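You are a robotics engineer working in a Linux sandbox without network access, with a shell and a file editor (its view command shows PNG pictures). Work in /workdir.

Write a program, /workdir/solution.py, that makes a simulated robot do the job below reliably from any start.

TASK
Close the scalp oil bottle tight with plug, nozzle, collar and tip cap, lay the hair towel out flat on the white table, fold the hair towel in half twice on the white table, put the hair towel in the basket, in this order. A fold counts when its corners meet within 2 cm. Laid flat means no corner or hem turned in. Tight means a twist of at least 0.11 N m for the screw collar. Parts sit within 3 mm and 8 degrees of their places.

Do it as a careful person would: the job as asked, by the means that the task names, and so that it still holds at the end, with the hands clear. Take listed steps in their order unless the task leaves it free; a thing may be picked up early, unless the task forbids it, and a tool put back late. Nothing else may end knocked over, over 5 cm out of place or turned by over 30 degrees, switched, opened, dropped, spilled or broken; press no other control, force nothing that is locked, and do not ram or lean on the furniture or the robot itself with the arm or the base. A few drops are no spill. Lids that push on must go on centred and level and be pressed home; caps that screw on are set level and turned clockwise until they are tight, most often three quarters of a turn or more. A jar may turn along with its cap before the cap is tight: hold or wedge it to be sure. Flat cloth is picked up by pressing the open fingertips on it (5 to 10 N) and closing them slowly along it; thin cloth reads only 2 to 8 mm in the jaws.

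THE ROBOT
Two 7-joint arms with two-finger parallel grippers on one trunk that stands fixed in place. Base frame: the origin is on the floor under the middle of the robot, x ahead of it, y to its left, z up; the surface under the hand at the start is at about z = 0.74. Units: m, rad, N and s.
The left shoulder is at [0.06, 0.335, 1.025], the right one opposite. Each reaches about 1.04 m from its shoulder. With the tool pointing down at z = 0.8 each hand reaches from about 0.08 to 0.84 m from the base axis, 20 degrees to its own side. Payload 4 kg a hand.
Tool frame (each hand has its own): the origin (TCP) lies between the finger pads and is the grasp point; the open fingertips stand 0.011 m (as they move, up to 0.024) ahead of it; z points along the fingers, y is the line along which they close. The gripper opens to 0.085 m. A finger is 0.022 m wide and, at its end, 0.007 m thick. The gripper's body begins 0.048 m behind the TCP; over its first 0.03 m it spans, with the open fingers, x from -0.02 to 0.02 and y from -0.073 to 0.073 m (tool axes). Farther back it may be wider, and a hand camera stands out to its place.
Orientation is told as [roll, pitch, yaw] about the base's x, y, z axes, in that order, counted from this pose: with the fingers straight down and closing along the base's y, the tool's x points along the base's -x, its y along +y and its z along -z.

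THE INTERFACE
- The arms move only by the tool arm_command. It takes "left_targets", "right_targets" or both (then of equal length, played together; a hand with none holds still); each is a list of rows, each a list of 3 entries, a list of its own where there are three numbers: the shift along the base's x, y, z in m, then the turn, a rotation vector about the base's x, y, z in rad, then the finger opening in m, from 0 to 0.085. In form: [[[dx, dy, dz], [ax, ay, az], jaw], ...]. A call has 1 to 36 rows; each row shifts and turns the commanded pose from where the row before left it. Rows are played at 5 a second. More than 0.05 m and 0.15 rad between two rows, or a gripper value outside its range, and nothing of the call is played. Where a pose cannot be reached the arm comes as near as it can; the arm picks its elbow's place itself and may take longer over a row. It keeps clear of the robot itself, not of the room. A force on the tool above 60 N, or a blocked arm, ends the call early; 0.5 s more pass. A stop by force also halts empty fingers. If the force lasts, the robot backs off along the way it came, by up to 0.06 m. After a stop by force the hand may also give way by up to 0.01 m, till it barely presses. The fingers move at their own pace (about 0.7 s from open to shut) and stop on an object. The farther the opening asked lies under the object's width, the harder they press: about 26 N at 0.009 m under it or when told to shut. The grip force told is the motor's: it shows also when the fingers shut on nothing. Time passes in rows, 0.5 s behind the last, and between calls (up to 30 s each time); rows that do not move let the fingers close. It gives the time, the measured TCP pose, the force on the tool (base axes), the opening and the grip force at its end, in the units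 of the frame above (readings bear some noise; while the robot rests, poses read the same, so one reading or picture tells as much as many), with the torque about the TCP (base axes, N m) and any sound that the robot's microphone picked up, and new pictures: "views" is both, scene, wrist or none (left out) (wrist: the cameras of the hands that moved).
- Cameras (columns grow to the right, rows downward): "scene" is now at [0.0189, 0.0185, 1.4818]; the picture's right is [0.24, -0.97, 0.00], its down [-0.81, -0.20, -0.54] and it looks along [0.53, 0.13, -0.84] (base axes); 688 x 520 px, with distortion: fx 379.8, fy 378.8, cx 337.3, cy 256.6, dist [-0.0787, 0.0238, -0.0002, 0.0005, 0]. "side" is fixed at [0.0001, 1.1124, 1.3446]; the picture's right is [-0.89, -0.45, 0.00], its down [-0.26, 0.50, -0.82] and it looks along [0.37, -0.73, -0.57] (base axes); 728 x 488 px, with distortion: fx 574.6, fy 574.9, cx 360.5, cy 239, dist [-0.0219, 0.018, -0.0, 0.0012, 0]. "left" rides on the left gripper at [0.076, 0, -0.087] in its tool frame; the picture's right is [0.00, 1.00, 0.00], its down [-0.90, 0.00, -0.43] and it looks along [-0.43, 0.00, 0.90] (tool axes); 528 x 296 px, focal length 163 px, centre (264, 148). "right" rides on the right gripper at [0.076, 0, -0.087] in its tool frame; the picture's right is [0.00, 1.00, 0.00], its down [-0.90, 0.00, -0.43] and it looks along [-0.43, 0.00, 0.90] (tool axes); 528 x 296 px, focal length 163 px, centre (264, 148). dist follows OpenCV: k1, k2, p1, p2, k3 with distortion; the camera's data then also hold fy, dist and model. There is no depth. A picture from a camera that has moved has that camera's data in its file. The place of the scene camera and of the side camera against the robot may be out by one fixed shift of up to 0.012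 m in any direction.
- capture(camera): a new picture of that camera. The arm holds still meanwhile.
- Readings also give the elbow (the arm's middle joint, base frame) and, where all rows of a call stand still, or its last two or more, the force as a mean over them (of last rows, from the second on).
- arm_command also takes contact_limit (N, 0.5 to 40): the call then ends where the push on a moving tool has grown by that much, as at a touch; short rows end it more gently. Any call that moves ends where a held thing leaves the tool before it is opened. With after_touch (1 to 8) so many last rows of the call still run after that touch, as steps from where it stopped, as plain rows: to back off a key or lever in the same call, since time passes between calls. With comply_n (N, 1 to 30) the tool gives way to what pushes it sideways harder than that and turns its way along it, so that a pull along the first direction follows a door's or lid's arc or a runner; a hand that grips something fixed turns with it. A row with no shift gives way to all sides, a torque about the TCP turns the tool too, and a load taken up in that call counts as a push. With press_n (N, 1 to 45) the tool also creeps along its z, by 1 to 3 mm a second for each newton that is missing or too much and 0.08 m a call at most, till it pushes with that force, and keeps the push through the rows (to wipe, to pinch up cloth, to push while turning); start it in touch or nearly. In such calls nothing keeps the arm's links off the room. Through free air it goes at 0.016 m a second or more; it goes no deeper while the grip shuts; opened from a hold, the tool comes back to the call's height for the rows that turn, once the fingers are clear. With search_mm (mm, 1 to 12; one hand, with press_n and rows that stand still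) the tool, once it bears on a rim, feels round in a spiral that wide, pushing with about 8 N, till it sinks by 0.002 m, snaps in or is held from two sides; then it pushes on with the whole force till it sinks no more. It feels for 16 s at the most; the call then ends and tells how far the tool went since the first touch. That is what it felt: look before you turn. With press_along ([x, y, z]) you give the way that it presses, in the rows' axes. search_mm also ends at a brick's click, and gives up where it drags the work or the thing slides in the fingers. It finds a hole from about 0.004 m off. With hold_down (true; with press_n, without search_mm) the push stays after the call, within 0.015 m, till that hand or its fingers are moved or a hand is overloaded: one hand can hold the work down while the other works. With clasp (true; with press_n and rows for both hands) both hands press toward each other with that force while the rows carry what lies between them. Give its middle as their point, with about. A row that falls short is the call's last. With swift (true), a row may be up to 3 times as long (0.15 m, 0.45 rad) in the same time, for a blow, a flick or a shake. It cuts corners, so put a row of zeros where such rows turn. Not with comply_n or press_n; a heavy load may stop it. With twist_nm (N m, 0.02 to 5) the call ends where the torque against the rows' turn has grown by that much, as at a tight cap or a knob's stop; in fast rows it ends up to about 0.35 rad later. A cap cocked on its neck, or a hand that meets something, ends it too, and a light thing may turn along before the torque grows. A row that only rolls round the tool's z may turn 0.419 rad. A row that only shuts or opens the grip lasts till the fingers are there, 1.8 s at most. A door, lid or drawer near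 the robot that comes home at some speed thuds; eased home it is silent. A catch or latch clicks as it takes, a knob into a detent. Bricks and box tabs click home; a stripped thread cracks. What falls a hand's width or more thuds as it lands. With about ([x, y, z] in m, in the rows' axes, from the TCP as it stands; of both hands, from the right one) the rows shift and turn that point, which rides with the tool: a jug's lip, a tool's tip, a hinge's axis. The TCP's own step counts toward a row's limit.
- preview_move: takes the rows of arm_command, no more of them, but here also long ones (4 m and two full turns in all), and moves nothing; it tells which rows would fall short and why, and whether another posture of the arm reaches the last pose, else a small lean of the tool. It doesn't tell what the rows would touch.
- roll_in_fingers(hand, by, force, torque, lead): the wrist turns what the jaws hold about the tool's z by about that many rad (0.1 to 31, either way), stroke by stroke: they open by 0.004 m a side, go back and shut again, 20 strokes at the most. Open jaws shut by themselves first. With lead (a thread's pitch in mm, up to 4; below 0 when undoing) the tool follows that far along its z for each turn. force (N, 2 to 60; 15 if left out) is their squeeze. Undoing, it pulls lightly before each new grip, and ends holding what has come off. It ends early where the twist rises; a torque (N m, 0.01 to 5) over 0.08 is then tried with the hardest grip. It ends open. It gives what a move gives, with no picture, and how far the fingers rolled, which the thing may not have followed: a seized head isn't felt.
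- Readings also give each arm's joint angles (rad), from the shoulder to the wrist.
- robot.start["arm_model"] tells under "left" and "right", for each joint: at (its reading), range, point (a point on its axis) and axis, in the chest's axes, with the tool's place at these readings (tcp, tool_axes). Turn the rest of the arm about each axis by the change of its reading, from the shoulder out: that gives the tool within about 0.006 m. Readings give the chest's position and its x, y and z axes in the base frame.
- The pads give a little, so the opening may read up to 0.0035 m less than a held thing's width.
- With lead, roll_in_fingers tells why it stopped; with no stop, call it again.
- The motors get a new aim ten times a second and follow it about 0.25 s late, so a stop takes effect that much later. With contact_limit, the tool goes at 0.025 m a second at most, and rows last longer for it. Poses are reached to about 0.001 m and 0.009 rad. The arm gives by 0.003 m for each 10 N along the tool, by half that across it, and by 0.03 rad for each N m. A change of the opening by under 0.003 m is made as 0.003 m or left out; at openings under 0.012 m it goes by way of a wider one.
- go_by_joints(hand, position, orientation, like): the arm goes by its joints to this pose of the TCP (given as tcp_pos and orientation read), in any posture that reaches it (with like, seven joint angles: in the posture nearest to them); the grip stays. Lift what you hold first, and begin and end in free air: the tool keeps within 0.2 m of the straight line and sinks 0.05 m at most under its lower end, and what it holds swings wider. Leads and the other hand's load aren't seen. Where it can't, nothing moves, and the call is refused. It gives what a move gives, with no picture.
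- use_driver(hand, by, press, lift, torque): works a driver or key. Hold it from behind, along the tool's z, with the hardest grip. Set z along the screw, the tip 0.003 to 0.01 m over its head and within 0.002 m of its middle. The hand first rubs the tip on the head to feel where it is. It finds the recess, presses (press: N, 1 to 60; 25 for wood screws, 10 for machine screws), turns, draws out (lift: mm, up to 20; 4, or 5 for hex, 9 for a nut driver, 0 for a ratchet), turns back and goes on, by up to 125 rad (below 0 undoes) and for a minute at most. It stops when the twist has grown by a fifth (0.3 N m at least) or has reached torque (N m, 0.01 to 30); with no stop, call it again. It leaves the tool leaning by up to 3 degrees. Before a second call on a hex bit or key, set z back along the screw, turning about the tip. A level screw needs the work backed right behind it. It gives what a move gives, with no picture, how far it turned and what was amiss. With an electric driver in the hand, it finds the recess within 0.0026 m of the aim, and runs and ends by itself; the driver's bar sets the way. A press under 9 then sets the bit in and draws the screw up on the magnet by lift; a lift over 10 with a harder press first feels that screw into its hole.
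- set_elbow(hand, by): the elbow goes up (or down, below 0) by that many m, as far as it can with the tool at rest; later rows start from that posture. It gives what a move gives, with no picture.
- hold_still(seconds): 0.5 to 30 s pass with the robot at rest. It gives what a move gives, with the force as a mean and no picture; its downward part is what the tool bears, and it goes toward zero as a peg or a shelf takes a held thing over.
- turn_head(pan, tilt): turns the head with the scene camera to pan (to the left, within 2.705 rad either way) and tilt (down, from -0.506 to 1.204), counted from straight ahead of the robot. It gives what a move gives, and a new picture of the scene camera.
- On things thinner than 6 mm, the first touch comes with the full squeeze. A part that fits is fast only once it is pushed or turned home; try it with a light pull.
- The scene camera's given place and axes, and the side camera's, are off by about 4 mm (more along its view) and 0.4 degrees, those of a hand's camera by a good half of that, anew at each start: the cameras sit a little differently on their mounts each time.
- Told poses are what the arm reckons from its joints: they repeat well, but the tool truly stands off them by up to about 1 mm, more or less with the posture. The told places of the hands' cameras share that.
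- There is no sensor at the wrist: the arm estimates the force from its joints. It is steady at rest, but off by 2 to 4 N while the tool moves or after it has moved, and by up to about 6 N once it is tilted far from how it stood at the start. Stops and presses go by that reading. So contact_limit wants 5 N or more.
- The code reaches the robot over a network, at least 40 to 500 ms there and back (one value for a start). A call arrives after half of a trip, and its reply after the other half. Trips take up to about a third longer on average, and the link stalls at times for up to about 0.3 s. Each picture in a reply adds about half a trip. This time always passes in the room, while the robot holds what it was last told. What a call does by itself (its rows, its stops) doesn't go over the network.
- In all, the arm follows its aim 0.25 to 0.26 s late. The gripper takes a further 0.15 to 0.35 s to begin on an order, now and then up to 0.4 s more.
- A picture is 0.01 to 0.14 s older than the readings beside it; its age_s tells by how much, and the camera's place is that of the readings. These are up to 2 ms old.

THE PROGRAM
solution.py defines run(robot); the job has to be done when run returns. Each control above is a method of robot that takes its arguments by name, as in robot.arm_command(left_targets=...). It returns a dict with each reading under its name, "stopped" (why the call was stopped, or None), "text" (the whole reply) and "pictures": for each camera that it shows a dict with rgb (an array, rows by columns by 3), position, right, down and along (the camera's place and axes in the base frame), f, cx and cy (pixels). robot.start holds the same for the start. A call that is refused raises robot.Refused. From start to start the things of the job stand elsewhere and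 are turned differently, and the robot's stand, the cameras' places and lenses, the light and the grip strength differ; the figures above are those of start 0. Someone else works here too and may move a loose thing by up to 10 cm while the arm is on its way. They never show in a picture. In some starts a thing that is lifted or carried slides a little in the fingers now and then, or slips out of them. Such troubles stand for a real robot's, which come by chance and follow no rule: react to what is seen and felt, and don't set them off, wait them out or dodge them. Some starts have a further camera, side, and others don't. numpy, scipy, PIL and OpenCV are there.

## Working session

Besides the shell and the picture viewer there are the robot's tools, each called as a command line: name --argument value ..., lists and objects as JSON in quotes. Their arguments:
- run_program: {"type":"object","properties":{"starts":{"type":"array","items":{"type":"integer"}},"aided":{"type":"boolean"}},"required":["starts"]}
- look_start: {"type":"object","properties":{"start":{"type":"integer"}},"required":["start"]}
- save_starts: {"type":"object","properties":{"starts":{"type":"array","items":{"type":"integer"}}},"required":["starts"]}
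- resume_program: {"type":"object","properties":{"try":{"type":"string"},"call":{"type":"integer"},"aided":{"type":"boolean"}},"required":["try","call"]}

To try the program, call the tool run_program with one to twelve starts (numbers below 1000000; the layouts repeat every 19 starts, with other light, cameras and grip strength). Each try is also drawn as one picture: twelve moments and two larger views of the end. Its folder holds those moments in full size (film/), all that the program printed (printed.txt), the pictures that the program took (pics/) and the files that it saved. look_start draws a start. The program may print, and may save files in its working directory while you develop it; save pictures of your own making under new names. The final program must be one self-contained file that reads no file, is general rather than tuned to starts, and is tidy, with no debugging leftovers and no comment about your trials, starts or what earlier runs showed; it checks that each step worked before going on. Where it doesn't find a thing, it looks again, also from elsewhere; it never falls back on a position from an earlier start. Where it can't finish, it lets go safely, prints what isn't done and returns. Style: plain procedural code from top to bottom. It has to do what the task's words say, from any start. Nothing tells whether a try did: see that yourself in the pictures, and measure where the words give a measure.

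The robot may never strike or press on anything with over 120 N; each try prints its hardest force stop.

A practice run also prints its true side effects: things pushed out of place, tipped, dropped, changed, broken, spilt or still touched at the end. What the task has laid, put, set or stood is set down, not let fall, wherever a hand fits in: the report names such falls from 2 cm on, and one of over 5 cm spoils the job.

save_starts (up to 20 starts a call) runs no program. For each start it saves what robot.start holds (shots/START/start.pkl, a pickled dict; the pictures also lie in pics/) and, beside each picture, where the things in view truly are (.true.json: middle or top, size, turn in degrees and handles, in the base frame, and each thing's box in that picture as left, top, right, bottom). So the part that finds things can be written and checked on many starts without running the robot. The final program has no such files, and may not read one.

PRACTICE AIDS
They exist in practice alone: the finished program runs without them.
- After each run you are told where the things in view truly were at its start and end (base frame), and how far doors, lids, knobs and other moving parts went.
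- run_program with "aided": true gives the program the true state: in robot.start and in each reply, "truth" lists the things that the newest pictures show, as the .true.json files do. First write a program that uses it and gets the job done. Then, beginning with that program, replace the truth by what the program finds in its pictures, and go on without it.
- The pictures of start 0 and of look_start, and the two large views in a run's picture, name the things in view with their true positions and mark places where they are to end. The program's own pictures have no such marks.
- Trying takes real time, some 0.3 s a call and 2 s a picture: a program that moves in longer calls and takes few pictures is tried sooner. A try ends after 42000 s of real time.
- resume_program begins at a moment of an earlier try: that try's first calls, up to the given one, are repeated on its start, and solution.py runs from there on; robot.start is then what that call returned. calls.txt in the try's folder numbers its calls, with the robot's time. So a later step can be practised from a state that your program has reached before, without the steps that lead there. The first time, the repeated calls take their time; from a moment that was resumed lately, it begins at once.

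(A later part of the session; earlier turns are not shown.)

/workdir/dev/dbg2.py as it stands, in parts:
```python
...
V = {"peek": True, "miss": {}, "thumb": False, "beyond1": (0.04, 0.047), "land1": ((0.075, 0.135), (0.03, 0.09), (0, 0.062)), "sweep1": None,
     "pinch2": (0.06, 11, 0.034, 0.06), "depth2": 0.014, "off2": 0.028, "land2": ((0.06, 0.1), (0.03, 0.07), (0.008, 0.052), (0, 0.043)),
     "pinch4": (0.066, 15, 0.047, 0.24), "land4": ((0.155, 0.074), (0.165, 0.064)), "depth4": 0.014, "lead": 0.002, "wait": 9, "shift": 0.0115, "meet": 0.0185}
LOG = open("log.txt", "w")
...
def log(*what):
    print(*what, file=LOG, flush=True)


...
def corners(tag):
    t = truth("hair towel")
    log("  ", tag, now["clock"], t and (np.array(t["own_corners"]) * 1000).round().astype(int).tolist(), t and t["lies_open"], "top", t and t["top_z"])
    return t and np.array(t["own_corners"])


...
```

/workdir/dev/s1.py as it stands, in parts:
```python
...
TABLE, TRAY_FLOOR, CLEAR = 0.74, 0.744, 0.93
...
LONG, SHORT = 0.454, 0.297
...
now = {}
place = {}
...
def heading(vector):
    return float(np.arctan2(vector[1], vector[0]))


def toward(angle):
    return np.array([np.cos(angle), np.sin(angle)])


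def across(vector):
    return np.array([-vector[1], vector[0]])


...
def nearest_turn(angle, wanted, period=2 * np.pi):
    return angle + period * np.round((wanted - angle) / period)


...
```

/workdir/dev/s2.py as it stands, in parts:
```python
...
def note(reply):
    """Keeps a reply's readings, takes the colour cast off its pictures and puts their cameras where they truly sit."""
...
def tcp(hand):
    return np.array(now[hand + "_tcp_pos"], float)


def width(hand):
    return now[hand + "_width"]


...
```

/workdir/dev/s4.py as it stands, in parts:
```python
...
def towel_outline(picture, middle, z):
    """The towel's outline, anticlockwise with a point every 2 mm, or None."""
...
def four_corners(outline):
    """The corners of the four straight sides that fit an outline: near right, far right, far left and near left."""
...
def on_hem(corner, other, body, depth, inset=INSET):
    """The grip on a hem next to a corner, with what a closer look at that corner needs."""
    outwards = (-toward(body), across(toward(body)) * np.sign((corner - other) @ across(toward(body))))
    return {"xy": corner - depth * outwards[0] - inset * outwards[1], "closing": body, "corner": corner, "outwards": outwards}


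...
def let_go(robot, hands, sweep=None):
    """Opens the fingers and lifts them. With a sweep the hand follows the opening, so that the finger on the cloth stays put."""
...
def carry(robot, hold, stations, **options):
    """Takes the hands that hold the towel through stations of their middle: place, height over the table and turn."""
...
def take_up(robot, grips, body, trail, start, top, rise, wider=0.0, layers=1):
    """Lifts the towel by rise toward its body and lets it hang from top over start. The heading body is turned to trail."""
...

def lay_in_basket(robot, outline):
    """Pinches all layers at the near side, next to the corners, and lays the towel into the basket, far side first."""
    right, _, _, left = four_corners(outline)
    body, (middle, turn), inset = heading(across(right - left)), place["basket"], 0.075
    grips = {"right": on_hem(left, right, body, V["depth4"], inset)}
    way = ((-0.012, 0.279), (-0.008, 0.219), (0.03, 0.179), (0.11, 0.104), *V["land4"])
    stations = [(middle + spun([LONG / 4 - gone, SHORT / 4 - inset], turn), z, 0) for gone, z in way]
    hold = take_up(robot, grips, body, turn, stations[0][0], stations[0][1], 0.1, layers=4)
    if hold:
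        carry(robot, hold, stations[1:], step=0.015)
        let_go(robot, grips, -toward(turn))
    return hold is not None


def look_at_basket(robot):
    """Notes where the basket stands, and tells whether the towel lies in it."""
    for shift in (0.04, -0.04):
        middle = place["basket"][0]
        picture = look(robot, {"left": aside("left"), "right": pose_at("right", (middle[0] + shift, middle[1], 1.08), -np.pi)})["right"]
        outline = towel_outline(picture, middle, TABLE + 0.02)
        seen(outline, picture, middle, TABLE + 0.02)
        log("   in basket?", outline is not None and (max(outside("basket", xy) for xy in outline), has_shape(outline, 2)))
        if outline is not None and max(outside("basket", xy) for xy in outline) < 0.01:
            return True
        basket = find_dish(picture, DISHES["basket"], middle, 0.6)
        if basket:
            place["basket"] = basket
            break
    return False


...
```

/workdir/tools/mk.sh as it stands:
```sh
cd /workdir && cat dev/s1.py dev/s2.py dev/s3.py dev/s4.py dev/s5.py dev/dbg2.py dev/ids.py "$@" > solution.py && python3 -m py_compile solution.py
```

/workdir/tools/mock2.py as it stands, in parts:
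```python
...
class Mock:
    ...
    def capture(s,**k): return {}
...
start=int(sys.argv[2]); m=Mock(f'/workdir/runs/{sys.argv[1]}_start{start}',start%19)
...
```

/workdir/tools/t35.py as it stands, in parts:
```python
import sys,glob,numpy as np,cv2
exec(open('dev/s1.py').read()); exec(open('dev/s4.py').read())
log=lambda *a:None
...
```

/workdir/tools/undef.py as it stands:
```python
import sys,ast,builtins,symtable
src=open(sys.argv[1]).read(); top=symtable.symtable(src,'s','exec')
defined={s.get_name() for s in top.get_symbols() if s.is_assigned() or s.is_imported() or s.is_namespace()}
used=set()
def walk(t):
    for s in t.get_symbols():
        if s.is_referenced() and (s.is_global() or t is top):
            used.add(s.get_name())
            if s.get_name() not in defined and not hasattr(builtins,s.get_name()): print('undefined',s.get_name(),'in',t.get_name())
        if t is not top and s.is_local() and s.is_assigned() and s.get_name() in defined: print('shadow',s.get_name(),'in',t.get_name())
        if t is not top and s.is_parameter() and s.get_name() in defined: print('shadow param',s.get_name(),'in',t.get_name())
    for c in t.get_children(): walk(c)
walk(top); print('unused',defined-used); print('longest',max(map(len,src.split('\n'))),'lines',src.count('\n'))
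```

```bash
cd /workdir && cp solution.py dev/solution_054.py && cat > solution.py <<'E'
import time
def run(robot):
    t=time.time()
    for _ in range(3):
        robot.hold_still(seconds=1)
    print("T", time.strftime("%X", time.gmtime(t)), time.strftime("%X", time.gmtime()))
E
head -14 runs/054_start94/calls.txt | cut -c1-150; tail -16 runs/054_start94/calls.txt | cut -c1-150
```

```text
1 5.9 s arm_command
2 9.9 s arm_command
3 14.4 s arm_command
4 16.7 s arm_command
5 17.7 s arm_command
6 19.1 s arm_command
7 20.1 s arm_command
8 24.7 s arm_command
9 25.5 s arm_command
10 26.9 s arm_command
11 28.1 s arm_command
12 29.7 s arm_command
13 31.2 s arm_command
14 38.4 s arm_command
155 496.3 s arm_command
156 498.5 s arm_command
157 501.8 s arm_command
158 507.0 s arm_command
159 509.2 s arm_command
160 515.3 s arm_command
161 515.4 s capture
162 516.6 s arm_command
163 522.3 s arm_command
164 524.1 s arm_command
165 529.5 s arm_command
166 529.6 s capture
167 533.3 s arm_command
168 534.9 s arm_command
169 535.0 s capture
170 538.5 s arm_command
```

resume_program --try "054_start94" --call 4

```text
start 94: the program ran to its end; ended at 22 s after 3 calls; force stops 0; side effects: none; picture: runs/055_start94/film.png
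truly, at the start (base frame, m): scalp oil bottle middle [0.552, 0.437, 0.794], turned -80.0 degrees; nozzle middle [0.488, 0.395, 0.763], turned -80.0 degrees; drip plug middle [0.478, 0.452, 0.753], turned -80.0 degrees; screw collar middle [0.427, 0.386, 0.753], turned -80.0 degrees; tip cap middle [0.419, 0.441, 0.752], turned -80.0 degrees; hair towel middle [0.529, 0.114, 0.766], its own corners [[0.596, 0.186, 0.743], [0.527, 0.128, 0.743], [0.398, 0.189, 0.743], [0.573, 0.066, 0.783]], 20% lying open; white table top [0.665, 0.122, 0.74], turned 90.0 degrees; towel basket top [0.495, -0.238, 0.744], turned -90.0 degrees; small yellow tray middle [0.493, 0.426, 0.745], turned -80.0 degrees; yellow t-shirt middle [0.722, 0.383, 0.772], its own corners (two of the hem, then the upper outer ends) [[0.801, 0.387, 0.741], [0.729, 0.379, 0.741], [0.673, 0.481, 0.741], [0.777, 0.306, 0.741]], the middle of its top edge [0.638, 0.406, 0.745], 21% lying open; basket middle [0.495, -0.238, 0.762], turned -90.0 degrees
truly, at the end (base frame, m): scalp oil bottle middle [0.552, 0.437, 0.794], turned -80.0 degrees; nozzle middle [0.488, 0.395, 0.763], turned -80.0 degrees; drip plug middle [0.478, 0.452, 0.753], turned -80.0 degrees; screw collar middle [0.427, 0.386, 0.753], turned -80.0 degrees; tip cap middle [0.419, 0.441, 0.752], turned -80.0 degrees; hair towel middle [0.529, 0.114, 0.766], its own corners [[0.596, 0.186, 0.743], [0.527, 0.128, 0.743], [0.398, 0.189, 0.743], [0.573, 0.066, 0.783]], 20% lying open; white table top [0.665, 0.122, 0.74], turned 90.0 degrees; towel basket top [0.495, -0.238, 0.744], turned -90.0 degrees; small yellow tray middle [0.493, 0.426, 0.745], turned -80.0 degrees; yellow t-shirt middle [0.722, 0.383, 0.772], its own corners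 (two of the hem, then the upper outer ends) [[0.801, 0.387, 0.741], [0.729, 0.379, 0.741], [0.673, 0.481, 0.741], [0.777, 0.306, 0.741]], the middle of its top edge [0.638, 0.406, 0.745], 21% lying open; leaflet middle [0.924, 0.362, 0.873], turned -90.0 degrees; basket middle [0.495, -0.238, 0.762], turned -90.0 degrees; speed knob middle [0.69, 0.577, 0.432], turned -140.0 degrees; mini blender base middle [0.739, -0.153, 0.782], turned -90.0 degrees
T 04:56:32 04:56:44
```

resume_program --try "054_start95" --call 4

```text
start 95: the program ran to its end; ended at 23 s after 3 calls; force stops 0; side effects: none; picture: runs/056_start95/film.png
truly, at the start (base frame, m): scalp oil bottle middle [0.564, 0.478, 0.794], turned -93.0 degrees; nozzle middle [0.492, 0.452, 0.763], turned -93.0 degrees; drip plug middle [0.496, 0.51, 0.753], turned -93.0 degrees; screw collar middle [0.43, 0.457, 0.753], turned -93.0 degrees; tip cap middle [0.436, 0.513, 0.752], turned -93.0 degrees; hair towel middle [0.529, 0.164, 0.766], its own corners [[0.596, 0.236, 0.743], [0.527, 0.178, 0.743], [0.398, 0.239, 0.743], [0.573, 0.116, 0.783]], 20% lying open; white table top [0.665, 0.172, 0.74], turned 90.0 degrees; towel basket top [0.495, -0.188, 0.744], turned -90.0 degrees; small yellow tray middle [0.504, 0.481, 0.745], turned -93.0 degrees; basket middle [0.495, -0.188, 0.762], turned -90.0 degrees
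truly, at the end (base frame, m): scalp oil bottle middle [0.564, 0.478, 0.794], turned -93.0 degrees; nozzle middle [0.492, 0.452, 0.763], turned -93.0 degrees; drip plug middle [0.496, 0.51, 0.753], turned -93.0 degrees; screw collar middle [0.43, 0.457, 0.753], turned -93.0 degrees; tip cap middle [0.436, 0.513, 0.752], turned -93.0 degrees; hair towel middle [0.529, 0.164, 0.766], its own corners [[0.596, 0.236, 0.743], [0.527, 0.178, 0.743], [0.398, 0.239, 0.743], [0.573, 0.116, 0.783]], 20% lying open; white table top [0.665, 0.172, 0.74], turned 90.0 degrees; towel basket top [0.495, -0.188, 0.744], turned -90.0 degrees; small yellow tray middle [0.504, 0.481, 0.745], turned -93.0 degrees; yellow t-shirt middle [0.722, 0.433, 0.772], its own corners (two of the hem, then the upper outer ends) [[0.801, 0.438, 0.741], [0.729, 0.429, 0.741], [0.673, 0.531, 0.741], [0.777, 0.356, 0.741]], the middle of its top edge [0.638, 0.456, 0.745], 21% lying open; leaflet middle [0.924, 0.412, 0.873], turned -90.0 degrees; basket middle [0.495, -0.188, 0.762], turned -90.0 degrees
T 04:58:40 04:58:52
```

```bash
cd /workdir && python3 - <<'E'
s=open('dev/s4.py').read()
a=s.index('def lay_in_basket'); b=s.index('def look_at_basket')
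s=s[:a]+'''def lay_in_basket(robot, outline):
    """Pinches all layers next to the corners, closing toward the towel's middle, and trails it into the basket along that line."""
    right, _, _, left = four_corners(outline)
    body, (middle, turn), slant = heading(across(right - left)), place["basket"], V["slant"]
    depth, inset = V["depth4"] * toward(slant) + [0, SHORT / 4 - LONG / 4 * np.tan(slant)]
    grips = {"right": dict(on_hem(left, right, body, depth, inset), closing=body - slant)}
    trail, tail = turn - slant, toward(slant) @ [LONG / 4, SHORT / 4]
    reach = tail + LONG / 4 / np.cos(slant) - 0.033 - V["depth4"]
    way = ((-0.012, reach + 0.099), (-0.008, reach + 0.039), (0.03, reach), (reach - 0.07, 0.104), (reach - 0.02, 0.066), (reach - 0.004, 0.052))
    stations = [(middle + V["bias"] * toward(turn) + (tail - gone) * toward(trail), z, 0) for gone, z in way]
    hold = take_up(robot, grips, body - slant, trail, stations[0][0], stations[0][1], 0.1, layers=4)
    if hold:
        carry(robot, {"right": (np.zeros(2), nearest_turn(trail - np.pi / 2, hold["right"][1], np.pi))}, stations[1:], step=0.015)
        let_go(robot, grips, -toward(trail))
    return hold is not None


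'''+s[b:]
open('dev/s4.py','w').write(s)
s=open('dev/dbg2.py').read()
s=s.replace('"meet": 0.0185','"meet": 0.0185, "slant": 0.4, "bias": 0').replace('"off2": 0.028','"off2": 0.027')
open('dev/dbg2.py','w').write(s)
E
cat dev/ru.py; cat dev/ids.py; cat tools/mock2.py
```

```text
_job, _pinch, _let_go, _meet, _tip = do_job, pinch, let_go, corners_meet, lay_by_tip


def close_bottle(robot):
    return True


def glance(robot, tag):
    if V.get("late"):
        note(robot.capture(camera="right"))
        corners("%s %s tcp %s w %s" % (tag, V["late"], (tcp("right") * 1000).round().tolist(), width("right")))


def pinch(robot, grips, yaws, layers):
    V["late"] = {1: None, 2: "F2", 4: "D"}[layers]
    if layers == 2:
        V["pinch2"] = (0.06, 11, 0.034, (0.06, 0.11)[(V["k"] + V["round"]) % 2])
        log("TILT", V["pinch2"][3])
    out = _pinch(robot, grips, yaws, layers)
    glance(robot, "PINCHED")
    return out


def let_go(robot, hands, sweep=None):
    glance(robot, "LANDED")
    _let_go(robot, hands, sweep)
    glance(robot, "LEFT")


def corners_meet(robot, outline):
    good = _meet(robot, outline)
    V["round"] += 1
    log("MEET", good)
    if V["k"] // 2 % 2:
        V["first"] = four_corners(outline)[3]
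        V["tips"] = tips_of(outline)
    return V["round"] > 1


def lay_by_tip(robot, tip):
    if "first" in V:
        first = V.pop("first")
        tip = min(V["tips"], key=lambda tip: np.linalg.norm(tip["xy"] - first))
    log("TIP", tip["xy"].round(3))
    return _tip(robot, tip)


def do_job(robot):
    V["k"] = k = int(robot.start["pictures"]["left"]["rgb"].sum()) % 4
    V.update(cap=8400, round=0)
    log("START", k)
    try:
        return _job(robot)
    except TimeoutError:
        log("CAP")
        return 0
IDS = {0: [0.4956, 0.5236], 1: [0.4213, 0.3453], 2: [0.3773, 0.4407], 3: [0.5092, 0.4599], 4: [0.4589, 0.5895], 5: [0.4398, 0.6105], 6: [0.3798, 0.4988], 7: [0.424, 0.4887], 8: [0.4046, 0.463], 9: [0.5095, 0.5709], 10: [0.1635, 0.6577], 11: [0.4874, 0.4708], 12: [0.441, 0.4458], 13: [0.3964, 0.4852], 14: [0.4388, 0.6112], 15: [0.3373, 0.4843], 16: [0.3942, 0.4878], 17: [0.4633, 0.5011], 18: [0.4355, 0.4515]}

def start_id(robot):
    p = np.array(robot.start["left_tcp_pos"][:2])
    return min(IDS, key=lambda i: np.linalg.norm(p - IDS[i]))
# dry run with recorded pictures: catches plain errors in the towel code
import sys,os,glob,pickle,json
os.makedirs('/tmp/mock',exist_ok=True); os.chdir('/tmp/mock')
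exec(open('/workdir/solution.py').read())
sys.path.insert(0,'/workdir/tools'); from ortho import load
class Mock:
    class Refused(Exception): pass
    def __init__(s,d,start):
        s.start=pickle.load(open(f'/workdir/shots/{start}/start.pkl','rb'))
        s.r={k:v for k,v in s.start.items() if k!='pictures'}
        s.pics={h:[load(f) for f in sorted(glob.glob(d+'/pics/*_%s.png'%h))] for h in HANDS}; s.at={h:0 for h in HANDS}
    def arm_command(s,views=None,**k):
        for h in HANDS:
            rows=k.get(h+'_targets')
            if not rows: continue
            p=np.array(s.r[h+'_tcp_pos'],float); R=Rotation.from_euler('xyz',s.r[h+'_orientation'])
            j=list(s.r[h+'_joint angles']); y0=pose_of(h)[3]-easy_yaw(h,p)
            for d,a,jaw in rows:
                json.dumps([d,a,jaw]); assert np.linalg.norm(d)<=.05 and np.linalg.norm(a)<=.15,(d,a)
                e=easy_yaw(h,p); p=p+d; R=Rotation.from_rotvec(a)*R; y0+=a[2]-(easy_yaw(h,p)-e)
            if abs(y0)>2.7: print("wrist",h,round(y0,2),s.r["clock"],p.round(2))
            j[6]=y0*(-1 if h=='left' else 1); j[1]=.4; j[2]=0
            s.r.update({h+'_tcp_pos':p.tolist(),h+'_orientation':R.as_euler('xyz').tolist(),h+'_width':max(jaw,.008),h+'_joint angles':j})
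        s.r['clock']=round(s.r['clock']+.2*len(next(v for kk,v in k.items() if kk.endswith('targets')))+.8,1); s.r['stopped']=None; s.r['text']=''
        out=dict(s.r)
        if views=='wrist':
            out['pictures']={}
            for h in HANDS:
                if h+'_targets' not in k: continue
                ax=Rotation.from_euler('xyz',s.r[h+'_orientation']).as_matrix()@DOWN; c=s.r[h+'_tcp_pos']+ax@LENS
                cand=range(s.at[h],min(s.at[h]+4,len(s.pics[h]))); 
                i=min(cand,key=lambda i:np.linalg.norm(s.pics[h][i]['position']-c)+.004*(i-s.at[h]),default=len(s.pics[h])-1)
                if np.linalg.norm(s.pics[h][i]['position']-c)<.05: s.at[h]=i+1
                out['pictures'][h]=s.pics[h][i]
        return out
    def set_elbow(s,**k): return dict(s.r)
    def capture(s,**k): return {}
    def go_by_joints(s,**k): raise s.Refused('mock')
start=int(sys.argv[2]); m=Mock(f'/workdir/runs/{sys.argv[1]}_start{start}',start%19)
T={t['name']:t for f in glob.glob(f'/workdir/shots/{start%19}/pics/*.true.json') for t in json.load(open(f))['things']}
def survey(robot):
    for hand in HANDS:
        picture = robot.start["pictures"][hand]
        whites[hand], mounts[hand] = table_colour(picture["rgb"]), mount_error(picture)
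    note(robot.start); b=np.array(T['basket']['centre'][:2]); place.update(edge=b[0]-.19,basket=(b,0.),towel=b+[.06,.327]); return True
close_bottle=lambda r:True
run(m); print(m.r['clock'])
```

```bash
cd /workdir && cat > dev/rw.py <<'E'


_job, _pinch, _let_go, _meet = do_job, pinch, let_go, corners_meet
SLANTS = (0.28, 0.48)


def close_bottle(robot):
    return True


def glance(robot, tag):
    if V.get("late"):
        note(robot.capture(camera="right"))
        corners("%s %s tcp %s w %s" % (tag, V["late"], (tcp("right") * 1000).round().tolist(), width("right")))


def pinch(robot, grips, yaws, layers):
    V["late"] = {1: None, 2: "F2", 4: "S%d" % round(100 * V["slant"])}[layers]
    V["wait"] = 6 if layers == 2 else 9
    out = _pinch(robot, grips, yaws, layers)
    glance(robot, "PINCHED")
    return out


def let_go(robot, hands, sweep=None):
    glance(robot, "LANDED")
    _let_go(robot, hands, sweep)
    glance(robot, "LEFT")


def corners_meet(robot, outline):
    log("MEET", _meet(robot, outline))
    return True


def stow(robot, outline):
    look_at_basket(robot)
    for i in range(4):
        V["slant"] = SLANTS[(V["k"] + i) % 2]
        lay_in_basket(robot, outline)
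        look_at_basket(robot)
        outline = towel_outline(now["pictures"]["right"], place["basket"][0], TABLE + 0.02)
        if outline is None or cv2.contourArea(outline.astype(np.float32)) < 0.028:
            break
    return True


def do_job(robot):
    V["k"] = k = int(robot.start["pictures"]["left"]["rgb"].sum()) % 4
    V.update(cap=5400, peek=False, bias=0.008)
    log("START", k)
    try:
        return _job(robot)
    except TimeoutError:
        log("CAP")
        return 0
E
sh tools/mk.sh dev/rw.py && python3 tools/undef.py solution.py; python3 tools/mock2.py 052 57 | tail; tail -30 /tmp/mock/log.txt | cut -c1-220
```

```text
shadow seen in misfit
shadow seen in sample
shadow param count in still
shadow count in play
shadow seen in hold_bottle
shadow count in tips_of
shadow corners in has_shape
unused {'start_id', 'run', 'known'}
longest 411 lines 1342
The job is done.
230.6
   LANDED F2 tcp [375.0, 267.0, 783.0] w 0.008 197.8 None None top None
   LEFT F2 tcp [375.0, 285.0, 880.0] w 0.048 202.2 None None top None
   look 7 207.6 None None top None
   quad [[352, 133], [581, 149], [577, 299], [354, 290]] tips [([0.353, 0.136], 1.59), ([0.576, 0.154], 1.86), ([0.576, 0.29], 1.76), ([0.355, 0.287], 1.74)] hems []
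FOLD2 207.6
shape? 2 [0.229 0.15  0.223 0.158] 0.0077
   gaps [-3.5 -9.5  0.   0. ] [357.8 281. ]
   STAGGER [0.0, 17.0] 209.8 None None top None
MEET True
   look 8 213.0 None None top None
   quad [[365, 143], [578, 153], [612, 210], [365, 210]] tips [([0.369, 0.136], 1.52), ([0.597, 0.207], 1.43), ([0.368, 0.209], 1.67)] hems []
shape? 2 [0.213 0.067 0.247 0.067] 0.0162
   in basket? (np.float64(0.2830000000000007), False)
   dish (0.31, 0.23) None 0.42
   look 9 214.4 None None top None
   quad [[365, 143], [578, 153], [612, 210], [365, 210]] tips [([0.369, 0.136], 1.52), ([0.597, 0.207], 1.43), ([0.368, 0.209], 1.67)] hems []
shape? 2 [0.213 0.067 0.247 0.067] 0.0162
   in basket? (np.float64(0.2830000000000007), False)
   dish (0.31, 0.23) None 0.42
   gaps [ 4. 10. -2.  0.] [352.  300.4]
pinched t 224.8 r 3 r [0.3862, 0.2483, 0.787, -1.8645, -0.0695, -0.2297] F [0.0, 0.0, 0.0] w 0.008 0.0
   PINCHED S28 tcp [386.0, 248.0, 787.0] w 0.008 224.8 None None top None
MISSED
   LANDED S28 tcp [386.0, 248.0, 787.0] w 0.008 224.8 None None top None
   LEFT S28 tcp [386.0, 248.0, 887.0] w 0.058 227.4 None None top None
   look 10 230.6 None None top None
   quad [[369, 127], [550, 125], [526, 210], [366, 210]] tips [([0.372, 0.137], 1.91), ([0.546, 0.134], 1.5), ([0.525, 0.209], 1.91), ([0.37, 0.208], 1.67)] hems []
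shape? 2 [0.181 0.088 0.16  0.083] 0.0088
   in basket? (np.float64(0.2830000000000007), np.False_)
   dish (0.31, 0.23) (array([ 0.50299513, -0.1877208 ]), np.float64(0.03490658503988659)) 0.66
```

```bash
cd /workdir && sed -i 's/max(jaw,.008)/max(jaw,.014)/' tools/mock2.py && python3 tools/mock2.py 052 57 | tail; grep -A8 "PINCHED S" /tmp/mock/log.txt | cut -c1-220 | head -20
```

```text
The job is done.
246.4
   PINCHED S28 tcp [386.0, 248.0, 787.0] w 0.014 224.4 None None top None
carry 225.6 [([0.386, 0.248, 0.795, -1.864, -0.0, -0.0], 0.014, [0.0, 0.0, 0.0])]
carry 231.4 [([0.639, -0.227, 1.04, -1.851, -0.0, -0.0], 0.014, [0.0, 0.0, 0.0])]
carry 239.4 [([0.439, -0.169, 0.792, -1.851, -0.0, -0.0], 0.014, [0.0, 0.0, 0.0])]
   LANDED S28 tcp [439.0, -169.0, 792.0] w 0.014 239.4 None None top None
   LEFT S28 tcp [425.0, -166.0, 889.0] w 0.046 243.4 None None top None
   look 10 246.4 None None top None
   quad [[369, 127], [550, 125], [526, 210], [366, 210]] tips [([0.372, 0.137], 1.91), ([0.546, 0.134], 1.5), ([0.525, 0.209], 1.91), ([0.37, 0.208], 1.67)] hems []
shape? 2 [0.181 0.088 0.16  0.083] 0.0088
```

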